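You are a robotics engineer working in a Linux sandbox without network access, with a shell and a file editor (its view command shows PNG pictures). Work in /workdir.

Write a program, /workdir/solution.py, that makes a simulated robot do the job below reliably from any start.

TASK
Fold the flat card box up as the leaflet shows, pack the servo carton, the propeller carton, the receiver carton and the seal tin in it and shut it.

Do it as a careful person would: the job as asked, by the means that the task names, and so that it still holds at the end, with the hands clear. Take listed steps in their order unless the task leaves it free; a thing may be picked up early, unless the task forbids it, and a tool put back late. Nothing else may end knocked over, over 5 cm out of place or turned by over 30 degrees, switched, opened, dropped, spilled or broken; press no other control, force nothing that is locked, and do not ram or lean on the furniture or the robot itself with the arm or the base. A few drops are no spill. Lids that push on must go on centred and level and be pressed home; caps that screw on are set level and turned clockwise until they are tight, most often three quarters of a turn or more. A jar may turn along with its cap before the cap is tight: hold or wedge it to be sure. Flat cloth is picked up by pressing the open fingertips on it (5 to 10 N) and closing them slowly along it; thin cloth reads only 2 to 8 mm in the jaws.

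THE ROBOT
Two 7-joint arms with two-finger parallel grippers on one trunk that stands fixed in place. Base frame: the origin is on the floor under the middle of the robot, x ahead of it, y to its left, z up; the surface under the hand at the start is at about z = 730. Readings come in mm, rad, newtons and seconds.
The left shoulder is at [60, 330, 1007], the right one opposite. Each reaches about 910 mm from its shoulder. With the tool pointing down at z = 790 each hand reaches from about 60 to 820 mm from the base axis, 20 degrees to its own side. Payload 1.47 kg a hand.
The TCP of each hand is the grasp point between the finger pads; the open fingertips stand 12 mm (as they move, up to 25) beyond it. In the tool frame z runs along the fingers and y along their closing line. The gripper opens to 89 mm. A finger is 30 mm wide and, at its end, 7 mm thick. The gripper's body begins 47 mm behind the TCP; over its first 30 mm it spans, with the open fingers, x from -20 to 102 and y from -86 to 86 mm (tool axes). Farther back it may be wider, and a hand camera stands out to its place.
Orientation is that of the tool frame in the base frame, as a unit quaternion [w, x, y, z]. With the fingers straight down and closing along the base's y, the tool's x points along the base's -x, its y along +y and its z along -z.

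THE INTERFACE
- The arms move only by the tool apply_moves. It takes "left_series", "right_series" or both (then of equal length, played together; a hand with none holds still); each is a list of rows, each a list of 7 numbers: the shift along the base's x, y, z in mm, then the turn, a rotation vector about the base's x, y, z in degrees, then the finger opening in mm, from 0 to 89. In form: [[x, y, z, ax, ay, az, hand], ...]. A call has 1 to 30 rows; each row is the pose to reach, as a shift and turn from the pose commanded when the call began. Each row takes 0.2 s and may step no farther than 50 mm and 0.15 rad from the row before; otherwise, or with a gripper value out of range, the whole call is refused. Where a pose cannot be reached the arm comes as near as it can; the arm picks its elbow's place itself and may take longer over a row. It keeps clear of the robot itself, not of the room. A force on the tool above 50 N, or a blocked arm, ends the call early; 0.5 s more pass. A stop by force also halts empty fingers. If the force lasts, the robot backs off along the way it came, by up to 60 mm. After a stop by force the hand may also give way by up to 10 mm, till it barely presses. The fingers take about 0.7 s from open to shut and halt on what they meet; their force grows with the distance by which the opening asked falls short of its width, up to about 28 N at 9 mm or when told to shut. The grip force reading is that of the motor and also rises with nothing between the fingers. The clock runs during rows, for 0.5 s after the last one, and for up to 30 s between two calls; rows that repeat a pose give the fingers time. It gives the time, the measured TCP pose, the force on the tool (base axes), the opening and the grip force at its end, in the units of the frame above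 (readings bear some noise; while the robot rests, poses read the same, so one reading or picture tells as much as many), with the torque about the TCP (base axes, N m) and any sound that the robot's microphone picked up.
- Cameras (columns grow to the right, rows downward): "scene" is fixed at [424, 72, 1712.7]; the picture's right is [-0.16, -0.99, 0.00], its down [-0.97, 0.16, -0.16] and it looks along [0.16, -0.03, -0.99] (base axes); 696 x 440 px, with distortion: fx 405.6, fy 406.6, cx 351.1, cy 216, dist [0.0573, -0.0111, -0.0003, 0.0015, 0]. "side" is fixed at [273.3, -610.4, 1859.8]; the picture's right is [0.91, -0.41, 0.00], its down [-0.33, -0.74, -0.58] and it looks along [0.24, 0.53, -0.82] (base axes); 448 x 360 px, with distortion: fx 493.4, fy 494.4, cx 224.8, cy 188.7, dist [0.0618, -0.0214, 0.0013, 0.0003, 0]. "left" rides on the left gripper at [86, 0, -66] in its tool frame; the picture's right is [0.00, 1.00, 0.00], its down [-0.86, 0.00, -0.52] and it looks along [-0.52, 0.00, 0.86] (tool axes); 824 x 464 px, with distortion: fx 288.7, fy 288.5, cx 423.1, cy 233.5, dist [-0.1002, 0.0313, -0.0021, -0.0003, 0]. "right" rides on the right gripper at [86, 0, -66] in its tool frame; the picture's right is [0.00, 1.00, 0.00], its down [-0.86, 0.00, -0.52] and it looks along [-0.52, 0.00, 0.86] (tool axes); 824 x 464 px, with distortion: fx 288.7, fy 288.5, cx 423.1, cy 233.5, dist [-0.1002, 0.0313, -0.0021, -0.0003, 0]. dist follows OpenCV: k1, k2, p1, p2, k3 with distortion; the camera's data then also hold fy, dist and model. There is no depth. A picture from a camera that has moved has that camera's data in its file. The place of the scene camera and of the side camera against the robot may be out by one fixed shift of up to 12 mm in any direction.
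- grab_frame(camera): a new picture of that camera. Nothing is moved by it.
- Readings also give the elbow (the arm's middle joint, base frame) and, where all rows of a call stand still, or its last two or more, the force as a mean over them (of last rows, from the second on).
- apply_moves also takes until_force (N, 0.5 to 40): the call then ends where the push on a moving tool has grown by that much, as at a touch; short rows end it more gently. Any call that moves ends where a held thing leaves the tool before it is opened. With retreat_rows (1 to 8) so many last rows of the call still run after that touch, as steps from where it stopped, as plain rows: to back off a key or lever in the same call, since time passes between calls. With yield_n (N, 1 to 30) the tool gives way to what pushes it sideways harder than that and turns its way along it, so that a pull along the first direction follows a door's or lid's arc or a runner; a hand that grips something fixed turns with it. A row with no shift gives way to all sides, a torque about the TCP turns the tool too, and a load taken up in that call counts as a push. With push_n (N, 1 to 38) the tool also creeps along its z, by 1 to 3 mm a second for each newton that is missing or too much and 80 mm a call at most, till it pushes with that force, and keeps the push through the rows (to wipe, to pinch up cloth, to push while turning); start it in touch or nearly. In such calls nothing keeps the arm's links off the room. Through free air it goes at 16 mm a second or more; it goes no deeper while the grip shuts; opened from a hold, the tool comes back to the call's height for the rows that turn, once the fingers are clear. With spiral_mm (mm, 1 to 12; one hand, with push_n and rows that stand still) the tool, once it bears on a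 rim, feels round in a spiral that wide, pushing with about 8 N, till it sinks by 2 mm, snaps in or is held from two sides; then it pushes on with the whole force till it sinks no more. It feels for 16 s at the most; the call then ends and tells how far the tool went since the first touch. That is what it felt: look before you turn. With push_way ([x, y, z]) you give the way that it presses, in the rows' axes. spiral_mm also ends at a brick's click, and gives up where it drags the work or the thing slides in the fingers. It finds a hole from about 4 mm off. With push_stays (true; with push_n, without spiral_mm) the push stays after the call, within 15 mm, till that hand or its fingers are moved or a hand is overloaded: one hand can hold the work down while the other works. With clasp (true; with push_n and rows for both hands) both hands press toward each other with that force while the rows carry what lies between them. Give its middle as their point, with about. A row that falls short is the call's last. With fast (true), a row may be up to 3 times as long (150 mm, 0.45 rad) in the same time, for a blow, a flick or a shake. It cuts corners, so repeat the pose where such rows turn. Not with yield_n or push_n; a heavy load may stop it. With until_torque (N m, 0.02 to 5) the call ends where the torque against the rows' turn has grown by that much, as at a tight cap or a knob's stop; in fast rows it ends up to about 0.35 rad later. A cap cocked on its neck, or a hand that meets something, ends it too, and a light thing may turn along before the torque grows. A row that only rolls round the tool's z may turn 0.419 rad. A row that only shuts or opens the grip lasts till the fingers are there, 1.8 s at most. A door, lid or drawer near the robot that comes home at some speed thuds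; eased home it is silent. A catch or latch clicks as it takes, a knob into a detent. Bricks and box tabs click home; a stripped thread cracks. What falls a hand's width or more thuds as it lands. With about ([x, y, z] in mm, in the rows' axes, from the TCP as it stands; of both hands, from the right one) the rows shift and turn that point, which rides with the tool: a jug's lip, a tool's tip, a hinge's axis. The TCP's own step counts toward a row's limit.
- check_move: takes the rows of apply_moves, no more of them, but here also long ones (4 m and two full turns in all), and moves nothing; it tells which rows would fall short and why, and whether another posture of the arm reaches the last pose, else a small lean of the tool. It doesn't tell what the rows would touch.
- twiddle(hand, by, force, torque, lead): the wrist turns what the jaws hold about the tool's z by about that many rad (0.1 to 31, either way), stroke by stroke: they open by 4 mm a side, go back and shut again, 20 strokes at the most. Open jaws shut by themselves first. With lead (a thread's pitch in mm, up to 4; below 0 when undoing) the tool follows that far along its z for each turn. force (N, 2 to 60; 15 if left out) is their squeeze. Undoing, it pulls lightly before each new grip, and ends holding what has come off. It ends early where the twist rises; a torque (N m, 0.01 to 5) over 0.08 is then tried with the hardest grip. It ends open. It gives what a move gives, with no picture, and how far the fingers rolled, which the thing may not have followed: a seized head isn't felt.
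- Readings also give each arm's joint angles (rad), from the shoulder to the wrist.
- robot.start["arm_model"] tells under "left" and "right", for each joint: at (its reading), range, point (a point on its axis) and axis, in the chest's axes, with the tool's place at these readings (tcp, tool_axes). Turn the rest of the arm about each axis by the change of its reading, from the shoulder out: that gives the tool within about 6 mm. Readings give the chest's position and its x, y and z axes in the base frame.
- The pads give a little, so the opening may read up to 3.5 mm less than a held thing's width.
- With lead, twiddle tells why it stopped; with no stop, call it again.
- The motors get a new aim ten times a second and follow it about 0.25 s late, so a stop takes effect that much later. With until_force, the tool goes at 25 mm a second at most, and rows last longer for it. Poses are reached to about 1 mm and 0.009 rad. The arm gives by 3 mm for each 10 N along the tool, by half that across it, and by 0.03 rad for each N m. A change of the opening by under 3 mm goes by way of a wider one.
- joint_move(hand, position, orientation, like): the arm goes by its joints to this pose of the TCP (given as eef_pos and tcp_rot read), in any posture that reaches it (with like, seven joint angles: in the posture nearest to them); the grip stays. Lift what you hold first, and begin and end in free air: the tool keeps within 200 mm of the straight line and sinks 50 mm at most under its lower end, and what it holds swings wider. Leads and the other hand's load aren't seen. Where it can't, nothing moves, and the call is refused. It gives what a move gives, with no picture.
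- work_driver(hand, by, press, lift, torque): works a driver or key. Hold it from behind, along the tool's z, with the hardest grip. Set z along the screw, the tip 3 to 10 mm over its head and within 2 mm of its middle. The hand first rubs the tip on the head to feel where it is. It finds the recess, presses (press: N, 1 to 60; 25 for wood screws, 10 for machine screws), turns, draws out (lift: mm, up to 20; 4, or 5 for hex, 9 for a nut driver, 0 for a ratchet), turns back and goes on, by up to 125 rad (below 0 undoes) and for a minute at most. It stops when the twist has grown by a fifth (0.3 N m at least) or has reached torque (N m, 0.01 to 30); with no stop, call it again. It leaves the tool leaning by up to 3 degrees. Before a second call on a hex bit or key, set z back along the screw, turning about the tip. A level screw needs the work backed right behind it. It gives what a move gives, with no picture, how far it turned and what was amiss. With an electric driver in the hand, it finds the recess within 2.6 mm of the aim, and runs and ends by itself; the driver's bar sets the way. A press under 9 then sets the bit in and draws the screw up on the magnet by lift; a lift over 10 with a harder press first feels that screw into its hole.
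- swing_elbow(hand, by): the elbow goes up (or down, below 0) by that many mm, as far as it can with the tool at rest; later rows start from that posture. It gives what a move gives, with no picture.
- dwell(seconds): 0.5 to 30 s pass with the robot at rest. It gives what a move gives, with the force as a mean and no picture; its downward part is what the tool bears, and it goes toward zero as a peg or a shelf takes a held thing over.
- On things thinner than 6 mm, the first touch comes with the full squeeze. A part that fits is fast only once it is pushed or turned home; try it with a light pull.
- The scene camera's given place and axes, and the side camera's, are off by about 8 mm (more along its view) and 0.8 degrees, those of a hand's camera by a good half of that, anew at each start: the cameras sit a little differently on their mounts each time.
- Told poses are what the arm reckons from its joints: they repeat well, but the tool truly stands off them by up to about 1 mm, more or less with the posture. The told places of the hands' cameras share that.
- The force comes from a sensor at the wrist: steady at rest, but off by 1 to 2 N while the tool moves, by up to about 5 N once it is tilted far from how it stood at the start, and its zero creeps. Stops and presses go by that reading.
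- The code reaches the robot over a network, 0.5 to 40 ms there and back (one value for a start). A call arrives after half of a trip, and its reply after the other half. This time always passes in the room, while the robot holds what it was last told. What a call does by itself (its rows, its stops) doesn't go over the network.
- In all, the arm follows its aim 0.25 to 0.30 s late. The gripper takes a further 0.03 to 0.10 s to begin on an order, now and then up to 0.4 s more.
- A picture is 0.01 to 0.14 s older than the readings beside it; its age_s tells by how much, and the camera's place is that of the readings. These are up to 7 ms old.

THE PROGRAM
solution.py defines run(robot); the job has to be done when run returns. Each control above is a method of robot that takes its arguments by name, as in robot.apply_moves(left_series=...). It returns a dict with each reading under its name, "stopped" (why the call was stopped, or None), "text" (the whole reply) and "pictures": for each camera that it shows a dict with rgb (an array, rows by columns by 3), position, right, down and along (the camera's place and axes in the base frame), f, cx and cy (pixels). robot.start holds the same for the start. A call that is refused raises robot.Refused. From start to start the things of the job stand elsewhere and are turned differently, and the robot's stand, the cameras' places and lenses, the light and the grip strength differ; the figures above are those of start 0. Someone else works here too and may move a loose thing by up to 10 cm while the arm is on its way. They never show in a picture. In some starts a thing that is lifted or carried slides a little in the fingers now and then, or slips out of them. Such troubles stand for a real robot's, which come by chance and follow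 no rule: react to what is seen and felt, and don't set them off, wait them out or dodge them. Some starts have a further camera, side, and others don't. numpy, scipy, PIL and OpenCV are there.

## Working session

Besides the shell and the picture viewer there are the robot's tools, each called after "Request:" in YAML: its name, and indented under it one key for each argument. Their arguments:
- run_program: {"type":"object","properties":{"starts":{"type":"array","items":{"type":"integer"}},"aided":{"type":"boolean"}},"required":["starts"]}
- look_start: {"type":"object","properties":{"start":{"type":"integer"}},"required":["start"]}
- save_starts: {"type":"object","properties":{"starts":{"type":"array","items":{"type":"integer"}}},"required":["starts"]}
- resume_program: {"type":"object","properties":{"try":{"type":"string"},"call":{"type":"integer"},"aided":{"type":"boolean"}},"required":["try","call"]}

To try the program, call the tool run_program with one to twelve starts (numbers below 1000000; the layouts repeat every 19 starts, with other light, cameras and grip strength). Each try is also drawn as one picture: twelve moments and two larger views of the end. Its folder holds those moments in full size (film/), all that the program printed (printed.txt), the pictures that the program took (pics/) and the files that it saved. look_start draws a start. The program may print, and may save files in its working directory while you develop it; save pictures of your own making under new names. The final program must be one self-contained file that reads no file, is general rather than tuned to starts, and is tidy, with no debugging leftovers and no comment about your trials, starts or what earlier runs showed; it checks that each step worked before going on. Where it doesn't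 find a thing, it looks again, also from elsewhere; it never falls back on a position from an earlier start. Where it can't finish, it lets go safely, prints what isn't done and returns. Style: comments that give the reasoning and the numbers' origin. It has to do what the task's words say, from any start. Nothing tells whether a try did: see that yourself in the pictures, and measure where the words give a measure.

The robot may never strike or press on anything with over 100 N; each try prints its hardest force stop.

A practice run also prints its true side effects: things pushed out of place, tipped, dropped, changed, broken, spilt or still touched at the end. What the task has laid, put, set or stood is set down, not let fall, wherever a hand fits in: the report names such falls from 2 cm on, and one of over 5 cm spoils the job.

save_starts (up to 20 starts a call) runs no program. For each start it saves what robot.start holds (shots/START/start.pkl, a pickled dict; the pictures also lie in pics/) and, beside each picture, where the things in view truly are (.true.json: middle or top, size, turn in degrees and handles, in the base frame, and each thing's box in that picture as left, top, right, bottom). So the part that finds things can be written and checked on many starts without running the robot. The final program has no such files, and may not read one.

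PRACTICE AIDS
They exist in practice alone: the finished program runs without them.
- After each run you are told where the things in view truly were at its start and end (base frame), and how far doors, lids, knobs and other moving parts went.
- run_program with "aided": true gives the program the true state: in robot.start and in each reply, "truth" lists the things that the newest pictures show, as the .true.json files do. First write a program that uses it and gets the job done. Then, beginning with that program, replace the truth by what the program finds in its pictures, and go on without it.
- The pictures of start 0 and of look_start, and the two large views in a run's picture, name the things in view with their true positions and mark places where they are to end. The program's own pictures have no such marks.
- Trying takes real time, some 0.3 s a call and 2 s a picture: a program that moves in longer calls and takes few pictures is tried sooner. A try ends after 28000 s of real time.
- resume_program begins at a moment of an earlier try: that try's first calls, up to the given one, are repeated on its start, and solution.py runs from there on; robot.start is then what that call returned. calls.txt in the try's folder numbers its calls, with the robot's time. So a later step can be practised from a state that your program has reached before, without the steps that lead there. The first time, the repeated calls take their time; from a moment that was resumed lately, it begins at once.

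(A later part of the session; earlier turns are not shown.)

```bash
cd /workdir; wc -l src/*.py; ls runs | tail -20; cat build.py; cat src/p1_geom.py
```

```text
   92 src/dev.py
    3 src/exp1.py
  167 src/p1_geom.py
  258 src/p2_see.py
  192 src/p3_arm.py
  725 src/p4_job.py
 1437 total
036_start1
036_start11
036_start15
036_start17
036_start2
036_start9
037_start2
038_start11
039_start19
039_start20
039_start21
039_start22
039_start23
039_start24
039_start25
039_start28
039_start30
039_start32
039_start34
039_start36
import sys,base64,pickle
# build.py final | dev [last] [state.pkl]
src=''.join(open('/workdir/src/'+f).read() for f in ('p1_geom.py','p2_see.py','p3_arm.py','p4_job.py'))
if sys.argv[1]=='dev':
    last=int(sys.argv[2]) if len(sys.argv)>2 else 99
    res=''
    if len(sys.argv)>3:
        b=open(sys.argv[3],'rb').read(); res=base64.b64encode(b).decode(); print('resume at call',pickle.loads(b)['n'])
    src+=open('/workdir/src/dev.py').read()+'\nLAST=%d\nRESUME=%r\n'%(last,res)
import os
if sys.argv[1]=='dev' and os.environ.get('EXP'): src+=open('/workdir/src/'+os.environ['EXP']).read()
compile(src,'solution.py','exec'); open('/workdir/solution.py','w').write(src)
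"""Fold the flat card box, pack three cartons and a tin in it and shut it.

The leaflet's order is kept: sides up, ears in, front wall up, inner wall rolled
over till its tabs click, back wall up, lid wings and flap in, (pack), lid shut.

Card springs back, so a crease is bent well past its angle and held there. The box
weighs next to nothing, so one hand pins it to the table while the other folds.
A model of the hinged panels is fitted to the box's outline in the two hand cameras
before and after every step: that gives its place, and tells whether the step worked.

Units are mm, degrees and newtons. The box frame has its origin on the table under
the middle of the box's floor, x toward the lid, y to the left and z up.
"""
import re
from collections import namedtuple

import cv2
import numpy as np
from scipy.spatial.transform import Rotation

TABLE = 730.0
LEFT, RIGHT = 'left', 'right'
OTHER = {LEFT: RIGHT, RIGHT: LEFT}
SIGN = {LEFT: 1, RIGHT: -1}
UP = np.array([0.0, 0.0, 1.0])


class Failed(Exception):
    """A step cannot be done; the text says which."""


def vec(*values):
    return np.array(values, float)


def cos_sin(degrees):
    return np.cos(np.radians(degrees)), np.sin(np.radians(degrees))


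def heading(degrees):
    return vec(*cos_sin(degrees), 0)


def turn(axis, degrees):
    return cv2.Rodrigues(np.radians(degrees) * np.asarray(axis, float))[0]


def wrap(angle, period=360):
    return (angle + period / 2) % period - period / 2


def steps(first, last, size):
    """Even steps of at most this size from first to last, both included."""
    return np.linspace(first, last, int(np.ceil(abs(last - first) / size - 1e-9)) + 1)


# ---------------------------------------------------------------- the things

def rectangle(x0, x1, y0, y1):
    return [(x0, y0), (x1, y0), (x1, y1), (x0, y1)]


# The blank's sizes are measured in close-up pictures of it. The card is 3 mm thick
# and bends about its middle. A panel has a parent, a point of its hinge, the heading
# in which it runs from the hinge, and convex outlines, all as it lies flat.
Panel = namedtuple('Panel', 'parent hinge heading outlines')
HALF_CARD = 1.5
HALF_LENGTH, HALF_WIDTH = 76.5, 84.0
WALL, WALL_TOP, INNER_WALL, TAB = 48.3, 6.7, 44.6, 3.0
LID_LENGTH = 142.8
PANELS = {
    # The tray is the floor with what hangs on it; it can tip about the back crease.
    'tray': Panel(None, (76.5, 0), 180, [rectangle(-76.5, 76.5, -84, 84)]),
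    'front wall': Panel('tray', (-76.5, 0), 180, [rectangle(-124.7, -76.5, -85.8, 85.8)]),
    'wall top': Panel('front wall', (-124.7, 0), 180, [rectangle(-131.4, -124.7, -81.5, 81.5)]),
    'inner wall': Panel('wall top', (-131.4, 0), 180, [
        rectangle(-176, -131.4, -78.5, 78.5),
        rectangle(-179, -170, 29, 63.5), rectangle(-179, -170, -63.5, -29)]),
    'back wall': Panel(None, (76.5, 0), 0, [rectangle(76.5, 124.9, -85, 85)]),
    'lid': Panel('back wall', (124.9, 0), 0, [rectangle(124.9, 267.7, -81, 81)]),
    'flap': Panel('lid', (267.7, 0), 0, [[(267.7, -75.5), (307.5, -64), (307.5, 64), (267.7, 75.5)]]),
}
for _side, _s in SIGN.items():
    PANELS[_side + ' side'] = Panel('tray', (0, 84 * _s), 90 * _s, [rectangle(-73.3, 73.3, 84 * _s, 132.4 * _s)])
    for _name, _parent, _hinge, _heading, _outline in (
            ('front ear', _side + ' side', (-73.3, 0), 180,
             [(-73.3, 87.5), (-131.5, 87.5), (-131.5, 121), (-112, 131), (-73.3, 131)]),
            ('back ear', _side + ' side', (73.3, 0), 0,
             [(73.3, 87.5), (128, 87.5), (128, 121), (109, 131), (73.3, 131)]),
            ('wing', 'lid', (0, 79.5 * _s), 90 * _s,
             [(131, 79.5), (131, 85), (146, 101), (172, 119), (246, 119), (261, 81)])):
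        PANELS[f'{_side} {_name}'] = Panel(_parent, _hinge, _heading, [[(x, y * _s) for x, y in _outline]])


def prism(outline, low, high):
    return np.array([(x, y, z) for z in (low, high) for x, y in outline], float)


# The cut edge of the card is nearly black, so only its upper half shows as card.
PRISMS = {name: [prism(o, HALF_CARD, 2 * HALF_CARD) for o in panel.outlines] for name, panel in PANELS.items()}


class Placed:
    """Something that stands on the table at place = (x, y, yaw)."""
    place = None

    @property
    def axes(self):
        return turn(UP, self.place[2])

    def to_base(self, points):
        return np.asarray(points, float) @ self.axes.T + vec(self.place[0], self.place[1], TABLE)

    def to_own(self, points):
        return (np.asarray(points, float) - vec(self.place[0], self.place[1], TABLE)) @ self.axes


class Box(Placed):
    def __init__(self, place, angles=None):
        self.place = vec(*place)
        self.angles = dict(angles or dict.fromkeys(PANELS, 0.0))

    def frames(self):
        """For each panel the turn and shift that take it from flat to where it is."""
        frames = {None: (np.eye(3), np.zeros(3))}
        for name, panel in PANELS.items():
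            axes, shift = frames[panel.parent]
            hinge = vec(*panel.hinge, HALF_CARD)
            fold = turn(heading(panel.heading - 90), self.angles[name])
            frames[name] = axes @ fold, shift + axes @ (hinge - fold @ hinge)
        return frames

    def pieces(self):
        frames = self.frames()
        return [self.to_base(p @ frames[name][0].T + frames[name][1]) for name in PANELS for p in PRISMS[name]]


# A colour is (log R/G, log B/G) with the table taken for white, as read from the
# pictures; that holds under any light and colour cast.
CARD_COLOUR = (0.16, -0.235)

# Sizes are measured like the blank's. The slots leave room for a finger on both sides
# of each thing, whose length lies along the box. Of the tin only the lid is green.
Kind = namedtuple('Kind', 'length width height coloured_from colour slot')
KINDS = {
    'servo carton': Kind(54, 40, 20, 0, (-0.40, 0.50), (-28, 32)),
    'receiver carton': Kind(52, 34, 18, 0, (0.90, -0.04), (-28, -32)),
    'propeller carton': Kind(48, 48, 19, 0, (0.19, -1.10), (31, 35)),
    'seal tin': Kind(45, 45, 19, 14, (-0.65, -0.35), (31, -35)),
}


class Item(Placed):
    def __init__(self, name, place, level=0.0):
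        self.name, self.kind, self.place, self.level = name, KINDS[name], vec(*place), level
        self.round = name == 'seal tin'

    def outline(self):
        a, b = self.kind.length / 2, self.kind.width / 2
        if self.round:
            return [tuple(a * heading(t)[:2]) for t in range(0, 360, 20)]
        return rectangle(-a, a, -b, b)

    def pieces(self):
        return [self.to_base(prism(self.outline(), self.level + self.kind.coloured_from, self.level + self.kind.height))]
```

```bash
cd /workdir; cat src/p2_see.py
```

```text
# ---------------------------------------------------------------- seeing

class Plan:
    """A raster of the table as seen from above; rows run along x, columns along y."""

    def __init__(self, cell, x=(120, 960), y=(-520, 560)):
        self.cell, self.origin = cell, vec(x[0], y[0])
        self.xy = np.stack(np.meshgrid(np.arange(*x, cell), np.arange(*y, cell), indexing='ij'), -1).astype(float)
        self.shape = self.xy.shape[:2]

    def draw(self, outlines):
        """The cells that the convex hulls of these point sets cover."""
        return draw_hulls([((np.asarray(o)[:, :2] - self.origin) / self.cell)[:, ::-1] for o in outlines], self.shape)


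COARSE, FINE = Plan(4), Plan(2)


def draw_hulls(point_sets, shape):
    mask = np.zeros(shape, np.uint8)
    for points in point_sets:
        cv2.fillConvexPoly(mask, cv2.convexHull(np.round(np.clip(points, -9999, 9999) * 8).astype(np.int32)), 1, shift=3)
    return mask


def sample(layer, pixels):
    pixels = pixels.astype(np.float32)
    return cv2.remap(layer, pixels[..., 0], pixels[..., 1], cv2.INTER_LINEAR)


def disc(radius):
    return cv2.getStructuringElement(cv2.MORPH_ELLIPSE, (2 * radius + 1, 2 * radius + 1))


class View:
    """An undistorted picture. mount is the camera's error of place (mm) and of turn
    (degrees) in its own axes; white is the table's colour as this camera sees it."""

    def __init__(self, picture, mount=None, white=None):
        self.focal = vec(picture['f'], picture.get('fy', picture['f']))
        self.centre = vec(picture['cx'], picture['cy'])
        self.position = vec(*picture['position'])
        self.axes = np.column_stack([picture['right'], picture['down'], picture['along']]).astype(float)
        self.mount = np.zeros(6) if mount is None else mount
        lens = np.array([[self.focal[0], 0, self.centre[0]], [0, self.focal[1], self.centre[1]], [0, 0, 1]])
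        rgb = cv2.undistort(np.asarray(picture['rgb'], np.float32), lens, vec(*picture.get('dist', [0] * 5)))
        rgb = cv2.GaussianBlur(rgb, (0, 0), 0.8)
        self.shape = rgb.shape[:2]
        self.white = self.table_colour(rgb) if white is None else white
        self.rgb = rgb / self.white
        logs = np.log(self.rgb + 0.02)
        self.chroma = np.stack([logs[..., 0] - logs[..., 1], logs[..., 2] - logs[..., 1]], -1)
        self.chroma[(rgb.max(-1) > 252) & (rgb.min(-1) > 220)] = 0   # burnt-out table has lost its cast
        # The black fingers hide what is behind them; thin dark lines are edges, not fingers.
        dark = (self.rgb.max(-1) < 0.36) & (np.linalg.norm(self.chroma, axis=-1) < 0.25)
        dark = cv2.dilate(cv2.morphologyEx(dark.astype(np.uint8), cv2.MORPH_OPEN, disc(4)), disc(4))
        self.open = (1 - dark).astype(np.float32)
        self.matches = {}

    def table_colour(self, rgb):
        """The table is the brightest large thing in the working area."""
        area = Plan(8, (250, 800), (-300, 300))
        colours = self.from_above(rgb, area).reshape(-1, 3)
        colours = colours[(colours.min(1) > 20) & (colours.max(1) < 252)]
        if len(colours) < 200:
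            return np.full(3, max(np.percentile(rgb, 80), 1), np.float32)
        low, high = np.percentile(colours.min(1), [70, 92])
        return np.median(colours[(colours.min(1) >= low) & (colours.min(1) <= high)], 0)

    def project(self, points, mount=None):
        mount = self.mount if mount is None else mount
        seen = ((points - self.position) @ self.axes - mount[:3]) @ turn(mount[3:], 1)
        return seen[..., :2] / np.maximum(seen[..., 2:], 1) * self.focal + self.centre

    def from_above(self, layer, plan, height=0.0):
        points = np.concatenate([plan.xy, np.full((*plan.shape, 1), TABLE + height)], -1)
        return sample(layer, np.clip(self.project(points), -9999, 9999))

    def match(self, colour):
        """0 for grey, 1 for this colour, in between where the two blur; 0 for other hues."""
        if colour not in self.matches:
            u, v = vec(*colour) / np.dot(colour, colour)
            along = self.chroma[..., 0] * u + self.chroma[..., 1] * v
            across = np.abs(self.chroma[..., 0] * v - self.chroma[..., 1] * u)
            same_hue = (across < 0.2 + 0.4 * along) & (along < 3)
            self.matches[colour] = (np.clip(along, 0, 1.2) * same_hue).astype(np.float32)
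        return self.matches[colour]

    def evidence(self, colour):
        """+1 where the colour is, -1 where it is not, 0 where the view is blocked."""
        return np.clip(3 * self.match(colour) - 1.5, -1, 1) * self.open


def agreement(views, evidence, thing):
    """How well the thing's drawn shape covers its colour, in pixels."""
    pieces = thing.pieces()
    return sum(cv2.mean(e, m)[0] * cv2.countNonZero(m) for e, m in
               zip(evidence, (draw_hulls([v.project(p) for p in pieces], v.shape) for v in views)))


def find_edges(view, colour, pieces, reach):
    """Walks along the outline of the projected pieces and looks across it, this many
    pixels either way, for the edge of the colour. For each point looked at it gives the
    two corners it lies between, their weights, the normal and the distance to the edge
    (nan if there is none)."""
    corners = np.vstack(pieces)
    ends, weights, normals, first = [], [], [], 0
    for piece in pieces:
        hull = cv2.convexHull(piece.astype(np.float32), returnPoints=False)[:, 0] + first
        first += len(piece)
        for i, j in zip(hull, np.roll(hull, -1)):
            run = corners[j] - corners[i]
            length = np.linalg.norm(run)
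            count = min(int(length / 4 + 0.5), 200)
            for share in (np.arange(count) + 0.5) / max(count, 1):
                ends.append((i, j))
                weights.append((1 - share, share))
                normals.append((run[1] / length, -run[0] / length))
    ends, weights, normals = np.array(ends, int).reshape(-1, 2), vec(*weights).reshape(-1, 2), vec(*normals).reshape(-1, 2)
    if not len(ends):
        return ends, weights, normals, np.zeros(0)
    points = (corners[ends] * weights[..., None]).sum(1)
    across = np.arange(-reach - 4, reach + 5)
    lines = points[:, None] + across[None, :, None] * normals[:, None]
    drawn = sample(draw_hulls(pieces, view.shape).astype(np.float32), lines)
    usable = (drawn[:, (across >= 2) & (across <= 6)].max(1) < 0.5) & (sample(view.open, lines)[:, np.abs(across) <= 4].min(1) > 0.9)
    profile, seen = sample(view.match(colour), lines), sample(view.open, lines)
    windows = np.lib.stride_tricks.sliding_window_view(profile, 9, axis=1)
    drop = windows[..., 1:4].mean(-1) - windows[..., 5:8].mean(-1)
    drop *= np.lib.stride_tricks.sliding_window_view(seen, 9, axis=1).min(-1) > 0.9
    best = np.argmax(drop - 0.01 * np.abs(across[4:-4]), 1)
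    rows = np.arange(len(best))
    window = windows[rows, best]
    inside, outside = window[:, :2].mean(1), window[:, -2:].mean(1)
    fine = np.clip((window[:, 1:-1] - outside[:, None]) / np.maximum(inside - outside, 0.2)[:, None], 0, 1).sum(1) - 3.5
    distance = np.where(drop[rows, best] > 0.4, best - reach + fine, np.nan)
    return ends[usable], weights[usable], normals[usable], distance[usable]


def fit_outline(views, colour, model, guess, spread, reaches):
    """Moves the model's figures from the guess (good to about spread) till its outline
    lies on the colour's edges. model(figures) gives the projected pieces for each view.
    Returns the figures and the share of the outline that then lies on an edge."""
    figures, spread = vec(*guess), vec(*spread)
    for reach in (*reaches, None):
        projected = model(figures)
        edges = [find_edges(view, colour, pieces, reach or 3) for view, pieces in zip(views, projected)]
        distance = np.concatenate([e[3] for e in edges])
        found = np.isfinite(distance)
        if found.sum() < 8:
            return figures, 0.0
        if reach is None:
            return figures, np.mean(np.abs(np.where(found, distance, 9)) < 2)

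        def offsets(projected):
            return np.concatenate([((np.vstack(pieces)[ends] * weights[..., None]).sum(1) * normals).sum(1)
                                   for pieces, (ends, weights, normals, _) in zip(projected, edges)])[found]

        here = offsets(projected)
        slopes = np.column_stack([(offsets(model(figures + 0.05 * unit)) - here) / 0.05 for unit in np.eye(len(figures))])
        change = np.zeros(len(figures))
        for _ in range(4):
            # Neighbouring points err alike, so each counts as if it were good to 2 px only.
            trust = 0.25 / (1 + ((distance[found] - slopes @ change) / max(1, reach / 3)) ** 2)
            change = np.linalg.solve(slopes.T * trust @ slopes + np.diag(spread ** -2),
                                     slopes.T * trust @ distance[found] + (guess - figures) / spread ** 2)
        figures = figures + change


def locate_box(views, box, yaws):
    """Searches the whole table for the box in its present shape."""
    evidence = [view.from_above(view.evidence(CARD_COLOUR), COARSE) for view in views]
    around = Plan(COARSE.cell, (-400, 404), (-400, 404))
    best = -np.inf, None
    for yaw in yaws:
        pieces = Box((*box.place[:2], yaw), box.angles).pieces()
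        score = 0
        for view, layer in zip(views, evidence):
            # Raised panels hide the table as a shadow cast from the camera would.
            eye = view.position
            shadow = [eye + (p - eye) * ((TABLE - eye[2]) / (p[:, 2:] - eye[2])) - vec(*box.place[:2], 0) for p in pieces]
            score = score + cv2.filter2D(layer, -1, around.draw(shadow).astype(np.float32), borderType=cv2.BORDER_CONSTANT)
        cell = np.unravel_index(np.argmax(score), score.shape)
        best = max(best, (score[cell], (*COARSE.xy[cell], yaw)), key=lambda b: b[0])
    return Box(best[1], box.angles)


def fit_box(views, box, reaches):
    """Refines the place, and the angles of the panels that are not flat."""
    names = [name for name in PANELS if box.angles[name]]

    def shaped(figures):
        return Box(figures[:3], {**box.angles, **dict(zip(names, figures[3:]))})

    def model(figures):
        pieces = shaped(figures).pieces()
        return [[view.project(p) for p in pieces] for view in views]

    figures, quality = fit_outline(views, CARD_COLOUR, model, [*box.place, *(box.angles[n] for n in names)],
                                   [20, 20, 8] + [3] * len(names), reaches)
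    return shaped(figures), quality


def best_shape(views, box, shapes):
    """The box with that one of the given sets of angles which covers the card best."""
    evidence = [view.evidence(CARD_COLOUR) for view in views]
    return max((Box(box.place, {**box.angles, **shape}) for shape in shapes), key=lambda b: agreement(views, evidence, b))


def calibrate(views, hands, box):
    """The hand cameras sit some 5 mm and 0.5 degrees off their told places. Pictures of
    the flat blank with the hands turned different ways tell those errors from its place."""
    slots = [slice(3, 9) if hand == LEFT else slice(9, 15) for hand in hands]

    def model(figures):
        pieces = Box(figures[:3]).pieces()
        return [[view.project(p, figures[slot]) for p in pieces] for view, slot in zip(views, slots)]

    figures, quality = fit_outline(views, CARD_COLOUR, model, [*box.place] + [0] * 12,
                                   [20, 20, 8] + 2 * [4, 4, 4, 0.6, 0.6, 0.6], (16, 12, 8, 5, 3, 3))
    return Box(figures[:3]), {LEFT: figures[3:9], RIGHT: figures[9:15]}, quality


def fit_item(view, item, reaches=(12, 8, 5, 3, 3)):
    def model(figures):
        return [[view.project(p) for p in Item(item.name, figures, item.level).pieces()]]

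    figures, quality = fit_outline([view], item.kind.colour, model, item.place, [20, 20, 20], reaches)
    return Item(item.name, figures, item.level), quality


def find_item(view, name):
    """Tries every patch of the thing's colour and about its size; None if none fits."""
    kind = KINDS[name]
    layer = view.from_above(view.match(kind.colour), FINE, kind.height) > 0.5
    # Closing fills in the print; opening drops the test leads, which are as coloured.
    layer = cv2.morphologyEx(cv2.morphologyEx(layer.astype(np.uint8), cv2.MORPH_CLOSE, disc(2)), cv2.MORPH_OPEN, disc(3))
    count, _, stats, middles = cv2.connectedComponentsWithStats(layer)
    evidence = [view.evidence(kind.colour)]
    best = 0.7, None
    for area, middle in zip(stats[1:, cv2.CC_STAT_AREA] * FINE.cell ** 2, middles[1:]):
        if not 0.45 < area / (kind.length * kind.width) < 2.5:
            continue
        xy = FINE.origin + middle[::-1] * FINE.cell
        # The patch takes in the sides that face the camera, which draws its middle that way.
        xy = xy + (xy - view.position[:2]) * (kind.height - kind.coloured_from) / 2 / (view.position[2] - TABLE)
        item = max((Item(name, (*xy, yaw)) for yaw in range(-90, 90, 10)), key=lambda i: agreement([view], evidence, i))
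        item, quality = fit_item(view, item)
        best = max(best, (quality, item), key=lambda b: b[0])
    return best[1]


def bare_table(view):
    """Cells that show plain table: grey, and not as dark as the floor (half as bright)."""
    plain = (np.linalg.norm(view.chroma, axis=-1) < 0.12) & (view.rgb.min(-1) > 0.68)
    return view.from_above(plain.astype(np.float32), COARSE) > 0.5
```

```bash
cd /workdir; cat src/p3_arm.py; cat src/dev.py
```

```text
# ---------------------------------------------------------------- the arms

Pose = namedtuple('Pose', 'position axes opening')
SHOULDER = {LEFT: vec(60, 330), RIGHT: vec(60, -330)}
OPEN = 89
# The pads are 30 mm wide and 6.5 mm thick, with a round end. From 8 mm above the end
# a bar 16 mm wide backs each pad, which makes a finger 12.5 mm thick.
PAD_HALF, PAD, PAD_END, BAR_HALF, FINGER = 15.0, 6.5, 3.25, 8.0, 12.5
# The wrist can be 695 mm from the shoulder, seen from above, with the fingers on the table.
REACH, HAND_LENGTH = 695.0, 230.0


def tip_length(opening):
    """How far the fingertips stand beyond the TCP: they swing on links 54.7 mm long."""
    return np.sqrt(54.7 ** 2 - (opening / 2 - 9.5) ** 2) - 29.5


def finger_reach(cosine, sine):
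    """How far the shut fingers stand out in the direction (cosine, sine) of tool x and y."""
    return max(PAD_HALF * abs(cosine) + PAD * abs(sine), BAR_HALF * abs(cosine) + FINGER * abs(sine))


def hand_axes(camera, lean=0.0, toward=None):
    """Fingers down, the hand's camera on the side with this heading, and the wrist
    leaning toward another heading, or else toward the camera."""
    toward = camera if toward is None else toward
    return turn(heading(toward + 90), lean) @ turn(UP, camera) @ np.diag([1.0, -1.0, -1.0])


def tip_pose(point, axes, opening=0.0, touch=(0, 0, 0)):
    """The pose that puts a spot of the fingers (tool x, tool y, height over the tips) on the point."""
    return Pose(point - axes @ vec(touch[0], touch[1], tip_length(opening) - touch[2]), axes, opening)


def shifted(pose, shift):
    return pose._replace(position=pose.position + shift)


def bearing(hand, position):
    return np.degrees(np.arctan2(*(position[:2] - SHOULDER[hand])[::-1]))


def rotation_vector(axes, start):
    return Rotation.from_matrix(axes @ start.T).as_rotvec(degrees=True)


def hand_clearance(pose, points):
    """The least distance from the points to the fingers, their links, the body and the camera."""
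    half, tip = pose.opening / 2, tip_length(pose.opening)
    blocks = [((-PAD_HALF, half, tip - 46), (PAD_HALF, half + PAD, tip)),
              ((-BAR_HALF, half, tip - 46), (BAR_HALF, half + FINGER, tip - 8)),
              ((-20, 0, -47), (20, half + 40, tip - 40)),
              ((-40, 0, -80), (40, 60 + half * 0.65, -47)),
              ((-57, 0, -230), (50, 50, -80)),
              ((20, 0, -100), (112, 20, -62))]
    local = (points - pose.position) @ pose.axes
    local[:, 1] = np.abs(local[:, 1])
    return min(np.linalg.norm(np.maximum(np.maximum(vec(*low) - local, local - vec(*high)), 0), axis=1).min()
               for low, high in blocks)


class Arms:
    """Moves the hands to poses of the base frame, by keeping track of what is commanded."""

    def __init__(self, robot):
        self.robot, self.reading, self.heard = robot, robot.start, ''
        self.aim = {hand: self.measured(hand) for hand in SIGN}

    def measured(self, hand):
        w, x, y, z = self.reading[hand + '_tcp_rot']
        return Pose(vec(*self.reading[hand + '_eef_pos']), Rotation.from_quat([x, y, z, w]).as_matrix(), self.width(hand))

    def width(self, hand):
        return float(self.reading[hand + '_gripper_width'])

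    def force(self, hand):
        return vec(*self.reading.get(hand + '_mean force', self.reading[hand + '_contact_force']))

    def sync(self, hand):
        self.aim[hand] = self.measured(hand)._replace(opening=self.aim[hand].opening)

    def take(self, reading):
        self.reading = reading
        self.heard += str(reading.get('heard') or '')

    def wait(self, seconds):
        self.take(self.robot.dwell(seconds=seconds))

    def split(self, paths, step):
        """Rows of poses along the paths, within the limits of 50 mm and 8.6 degrees a row."""
        rows, last = [], {hand: self.aim[hand] for hand in paths}
        for poses in zip(*paths.values()):
            goal = dict(zip(paths, poses))
            turns = {h: rotation_vector(goal[h].axes, last[h].axes) for h in goal}
            count = max(int(np.ceil(max(np.linalg.norm(goal[h].position - last[h].position) / step,
                                        np.linalg.norm(turns[h]) / 7.5, 1))) for h in goal)
            for share in np.arange(1, count + 1) / count:
                rows.append({h: Pose(last[h].position + share * (goal[h].position - last[h].position),
                                     turn(turns[h], share) @ last[h].axes,
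                                     last[h].opening + share * (goal[h].opening - last[h].opening)) for h in goal})
            last = goal
        return rows

    def move(self, paths, step=40, hold=0, carrying=False, **options):
        """Plays a list of poses for each hand in paths, and stays for hold rows at the end.
        Returns whether a touch (until_force) ended it."""
        rows = self.split({hand: list(path) + [path[-1]] * hold for hand, path in paths.items()}, step)
        interruptions = 0
        while rows:
            # 22 rows cannot add up to half a turn, where a rotation vector would flip.
            batch, start = rows[:22], dict(self.aim)
            self.take(self.robot.apply_moves(**options, **{hand + '_series': [
                [*map(float, row[hand].position - start[hand].position),
                 *map(float, rotation_vector(row[hand].axes, start[hand].axes)),
                 float(np.clip(row[hand].opening, 0, OPEN))] for row in batch] for hand in paths}))
            stopped = self.reading['stopped'] or ''
            short = ' '.join(str(v) for k, v in self.reading.items() if 'out of reach' in k)
            number = re.search(r'row (\d+)', stopped or short)
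            done = min(int(number.group(1)), len(batch)) if number else len(batch)
            self.aim.update(batch[done - 1])
            if "row's line" in stopped:
                for hand in paths:
                    self.aim[hand] = self.nearest_on_path(hand, [start[hand]] + [row[hand] for row in batch[:done]])
                return True
            rows = rows[done:]
            if stopped or short:
                interruptions += 1
                # A degree of turn counts as the 2.5 mm that it makes half way up the hand.
                missed = max(max(np.linalg.norm(self.measured(h).position - self.aim[h].position),
                                 2.5 * np.linalg.norm(rotation_vector(self.measured(h).axes, self.aim[h].axes))) for h in paths)
                for hand in paths:
                    self.sync(hand)
                # Card that was only pressed or pushed counts as held, and its parting ends a call too.
                harmless = 'held thing left' in stopped and not carrying
                if (stopped and not harmless) or (not stopped and missed > 20) or interruptions > 10:
                    raise Failed(stopped or 'an arm fell short: ' + short)
                rows = self.split({h: [row[h] for row in rows or batch[-1:] * harmless] for h in paths}, step)
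        return False

    def nearest_on_path(self, hand, path):
        """After a touch the commanded pose lies on the rows' line, as far as the tool got."""
        here = self.measured(hand).position
        points = [b._replace(position=a.position + share * (b.position - a.position))
                  for a, b in zip(path, path[1:]) for share in np.linspace(0, 1, 41)]
        return min(points, key=lambda p: np.linalg.norm(p.position - here))

    def go(self, hand, *poses, **options):
        return self.move({hand: poses}, **options)

    def grip(self, hand, opening):
        self.go(hand, self.aim[hand]._replace(opening=opening), hold=3)

    def travel(self, goals, height=0.0, **options):
        """Through free air: straight up till the tips are this high over the table, across
        and straight down. Then the commanded poses are set to the measured ones, which
        takes out the arm's sag from the moves that follow."""
        def raised(pose):
            return shifted(pose, UP * max(0, TABLE + height + tip_length(pose.opening) - pose.position[2]))

        starts = {hand: raised(self.aim[hand]) for hand in goals}
        if any(starts[h].position[2] > self.aim[h].position[2] + 1 for h in goals):
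            self.move({hand: [starts[hand]] for hand in goals}, **options)
        self.move({hand: self.swing(hand, starts[hand], raised(goal)) + [raised(goal), goal]
                   for hand, goal in goals.items()}, hold=1, **options)
        for hand in goals:
            self.sync(hand)

    @staticmethod
    def swing(hand, start, goal):
        """Poses from start to goal that turn the way round in which the camera never
        points at the shoulder: the last joint ends there."""
        ends = []
        for pose in (start, goal):
            sine = np.cross(pose.axes[:, 2], UP)
            lean = sine * np.degrees(1 / np.sinc(np.arccos(np.clip(-pose.axes[2, 2], -1, 1)) / np.pi))
            x, y, _ = turn(lean, -1) @ pose.axes[:, 0]
            ahead = bearing(hand, pose.position)
            ends.append(vec(*pose.position, *lean, ahead + wrap(np.degrees(np.arctan2(y, x)) - ahead), pose.opening))
        return [Pose(v[:3], turn(v[3:6], 1) @ hand_axes(v[6]), v[7]) for v in np.linspace(*ends, 4)[1:]]

    def elbow_up(self, hand, pose):
        """Goes to the pose with the elbow straight over the arm. In that posture the last
        joint alone turns the hand, and has the most room both ways."""
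        ahead = bearing(hand, pose.position)
        roll = wrap(ahead - np.degrees(np.arctan2(pose.axes[1, 0], pose.axes[0, 0])))
        first, last = (-SIGN[hand] * np.radians([ahead, roll])).tolist()   # the left arm is a mirror image
        x, y, z, w = Rotation.from_matrix(pose.axes).as_quat().tolist()
        self.take(self.robot.joint_move(hand=hand, position=pose.position.tolist(), orientation=[w, x, y, z],
                                        like=[first, 0.1, 0, 1.9, 0, 1.1, last]))
        self.sync(hand)



# ======== development overlay (not part of the final program)
import pickle, base64, time, traceback, sys
np.set_printoptions(precision=1, suppress=True, linewidth=200, legacy="1.25")
SH={'left side':'LS','right side':'RS','front wall':'FW','back wall':'BW','left back ear':'LBE','left front ear':'LFE','right front ear':'RFE','right back ear':'RBE','wall top':'WT','inner wall':'IW','lid':'LID','lid flap':'FL','left lid wing':'LW','right lid wing':'RW','flap':'FL','left wing':'LW','right wing':'RW','tray':'TR'}
class Spy:
    def __init__(s,r,n=0): s._r=r; s.n=n; s.start=r.start; s.Refused=r.Refused; s.truth={}; s.t=0; s.job=None; s.upd(r.start); s.prev=''
    def upd(s,rep):
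        T=rep.get('truth')
        if isinstance(T,dict): T=T['things']
        for t in T or []: s.truth[t['name'].replace('flat card box','').strip()]=t
        s.t=rep.get('t',s.t)
    def __getattr__(s,name):
        f=getattr(s._r,name)
        def g(**kw):
            if s.n>1000 or time.time()-T0>7000: note('CAP'); raise SystemError('cap')
            s.n+=1; rep=f(**kw); s.upd(rep)
            fr=sys._getframe(1); names=[]
            while fr:
                if fr.f_code.co_name not in ('move','go','travel','grip','<lambda>','run','g','_look','until','action','wait','view','_w') and 'self' in fr.f_locals: names.append('%s:%d'%(fr.f_code.co_name,fr.f_lineno))
                fr=fr.f_back
            if name!='grab_frame':
                o='   #%d %.0fs %s'%(s.n,s.t,names[0] if names else name)
                for h in SIGN:
                    if h+'_series' in kw and s.job and s.job.box is not None:
                        w,x,y,z=rep[h+'_tcp_rot']; R=Rotation.from_quat([x,y,z,w]).as_matrix(); wd=rep[h+'_gripper_width']
                        p=s.job.box.to_own(vec(*rep[h+'_eef_pos'])+R[:,2]*tip_length(wd))
                        o+=' %s%s w%.0f F%s'%(h[0].upper(),p,wd,vec(*rep.get(h+'_mean force',rep[h+'_contact_force']))@s.job.box.axes)
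                tr=s.tline()
                if tr!=s.prev: o+='  || '+' '.join(x for x in tr.split() if x not in s.prev.split()); s.prev=tr
                if rep.get('heard'): o+=' HEARD '+str(rep['heard'])
                if rep.get('stopped') and "row's line" not in rep['stopped']: o+=' STOP '+rep['stopped'][:110]
                for k,v in rep.items():
                    if 'out of reach' in k: o+=' SHORT %s %s'%(k[:5],str(v)[:150])
                LOG.write(o+'\n'); LOG.flush()
            return rep
        return g
    def tplace(s):
        b=s.truth.get('')
        if not b: return None
        p=vec(*b['centre'][:2],wrap(b['yaw']+90))
        if b['tilt']>2 and 'back wall' in s.truth: p[:2]=vec(*s.truth['back wall']['pivot'][:2])-76.5*heading(p[2])[:2]
        return p
    def tline(s):
        p=s.tplace()
        if p is None: return ''
        return '(%.0f,%.0f,%.0f) t%s '%(*p,s.truth['']['tilt'])+' '.join('%s=%.0f'%(SH[n],s.truth[n]['now']) for n in SH if n in s.truth and abs(s.truth[n]['now'])>0.5)
LOG=open('log.txt','w'); T0=time.time()
_print=print
def print(*a):
    _print(*a); _print(*a,file=LOG); LOG.flush()
def note(*a): _print(*a,file=LOG); LOG.flush()
_fit_box=fit_box; QUAL=[0]
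def fit_box(*a):
    b,q=_fit_box(*a); QUAL[0]=q; return b,q
def _wrap(name,after):
    f=getattr(Job,name)
    def _w(self,*a,**k):
        try: return f(self,*a,**k)
        finally: after(self,name,a)
    setattr(Job,name,_w)
def _boxline(j,name,a):
    tp=j.robot.tplace()
    note('%s #%d q%.2f %s err %s'%(name,j.robot.n,QUAL[0],j.box.place,None if tp is None else j.box.place-tp),*(['%s=%.0f'%(SH[n],v) for n,v in j.box.angles.items() if v] if name!='check_place' else []),*(['\n      truth',j.robot.tline()] if name!='check_place' and tp is not None else []))
def _items(j,name,a):
    T=j.robot.truth
    note(name,'#%d'%j.robot.n,*['%s %s%s'%(n[:4],i.place,' e%s'%(i.place[:2]-T[n]['centre'][:2]) if n in T else '') for n,i in j.items.items()])
_wrap('look',_boxline); _wrap('check_place',_boxline); _wrap('find_items',_items); _wrap('pick',_items); _wrap('packed',_items)
_wrap('plan_places',lambda j,n,a:(_boxline(j,n,a),note('edge',j.edge,j.places,j.mounts,j.whites)))
def run(robot):
    t0=time.time()
    state=pickle.loads(base64.b64decode(RESUME)) if RESUME else None
    r=Spy(robot,state['n'] if state else 0)
    if state: r.start=r.dwell(seconds=0.5)
    job=Job(r); r.job=job; first=0
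    if state:
        first=state['step']
        for k in ('mounts','whites','free_table','places','busy','edge'): setattr(job,k,state[k])
        job.box=Box(*state['box']); job.items={n:Item(n,*v) for n,v in state['items'].items()}
    for number,(step,text) in list(enumerate(STEPS))[first:LAST]:
        if number:
            st={k:getattr(job,k) for k in ('mounts','whites','free_table','places','busy','edge')}
            st.update(n=r.n,step=number,box=(job.box.place,job.box.angles),items={n:(i.place,i.level) for n,i in job.items.items()})
            pickle.dump(st,open('state%d.pkl'%number,'wb'))
        note('==== %d %s  call %d  t=%.0f real %.0f'%(number,text,r.n,r.t,time.time()-t0))
        try: step(job)
        except (Failed,robot.Refused) as e:
            print('Stopped in',text,':',e); note(traceback.format_exc())
            for h in SIGN: job.withdraw(h)
            break
    else: print('ALL DONE')
    print('end calls %d t=%.0f real %.0f'%(r.n,r.t,time.time()-t0),r.tline())
```

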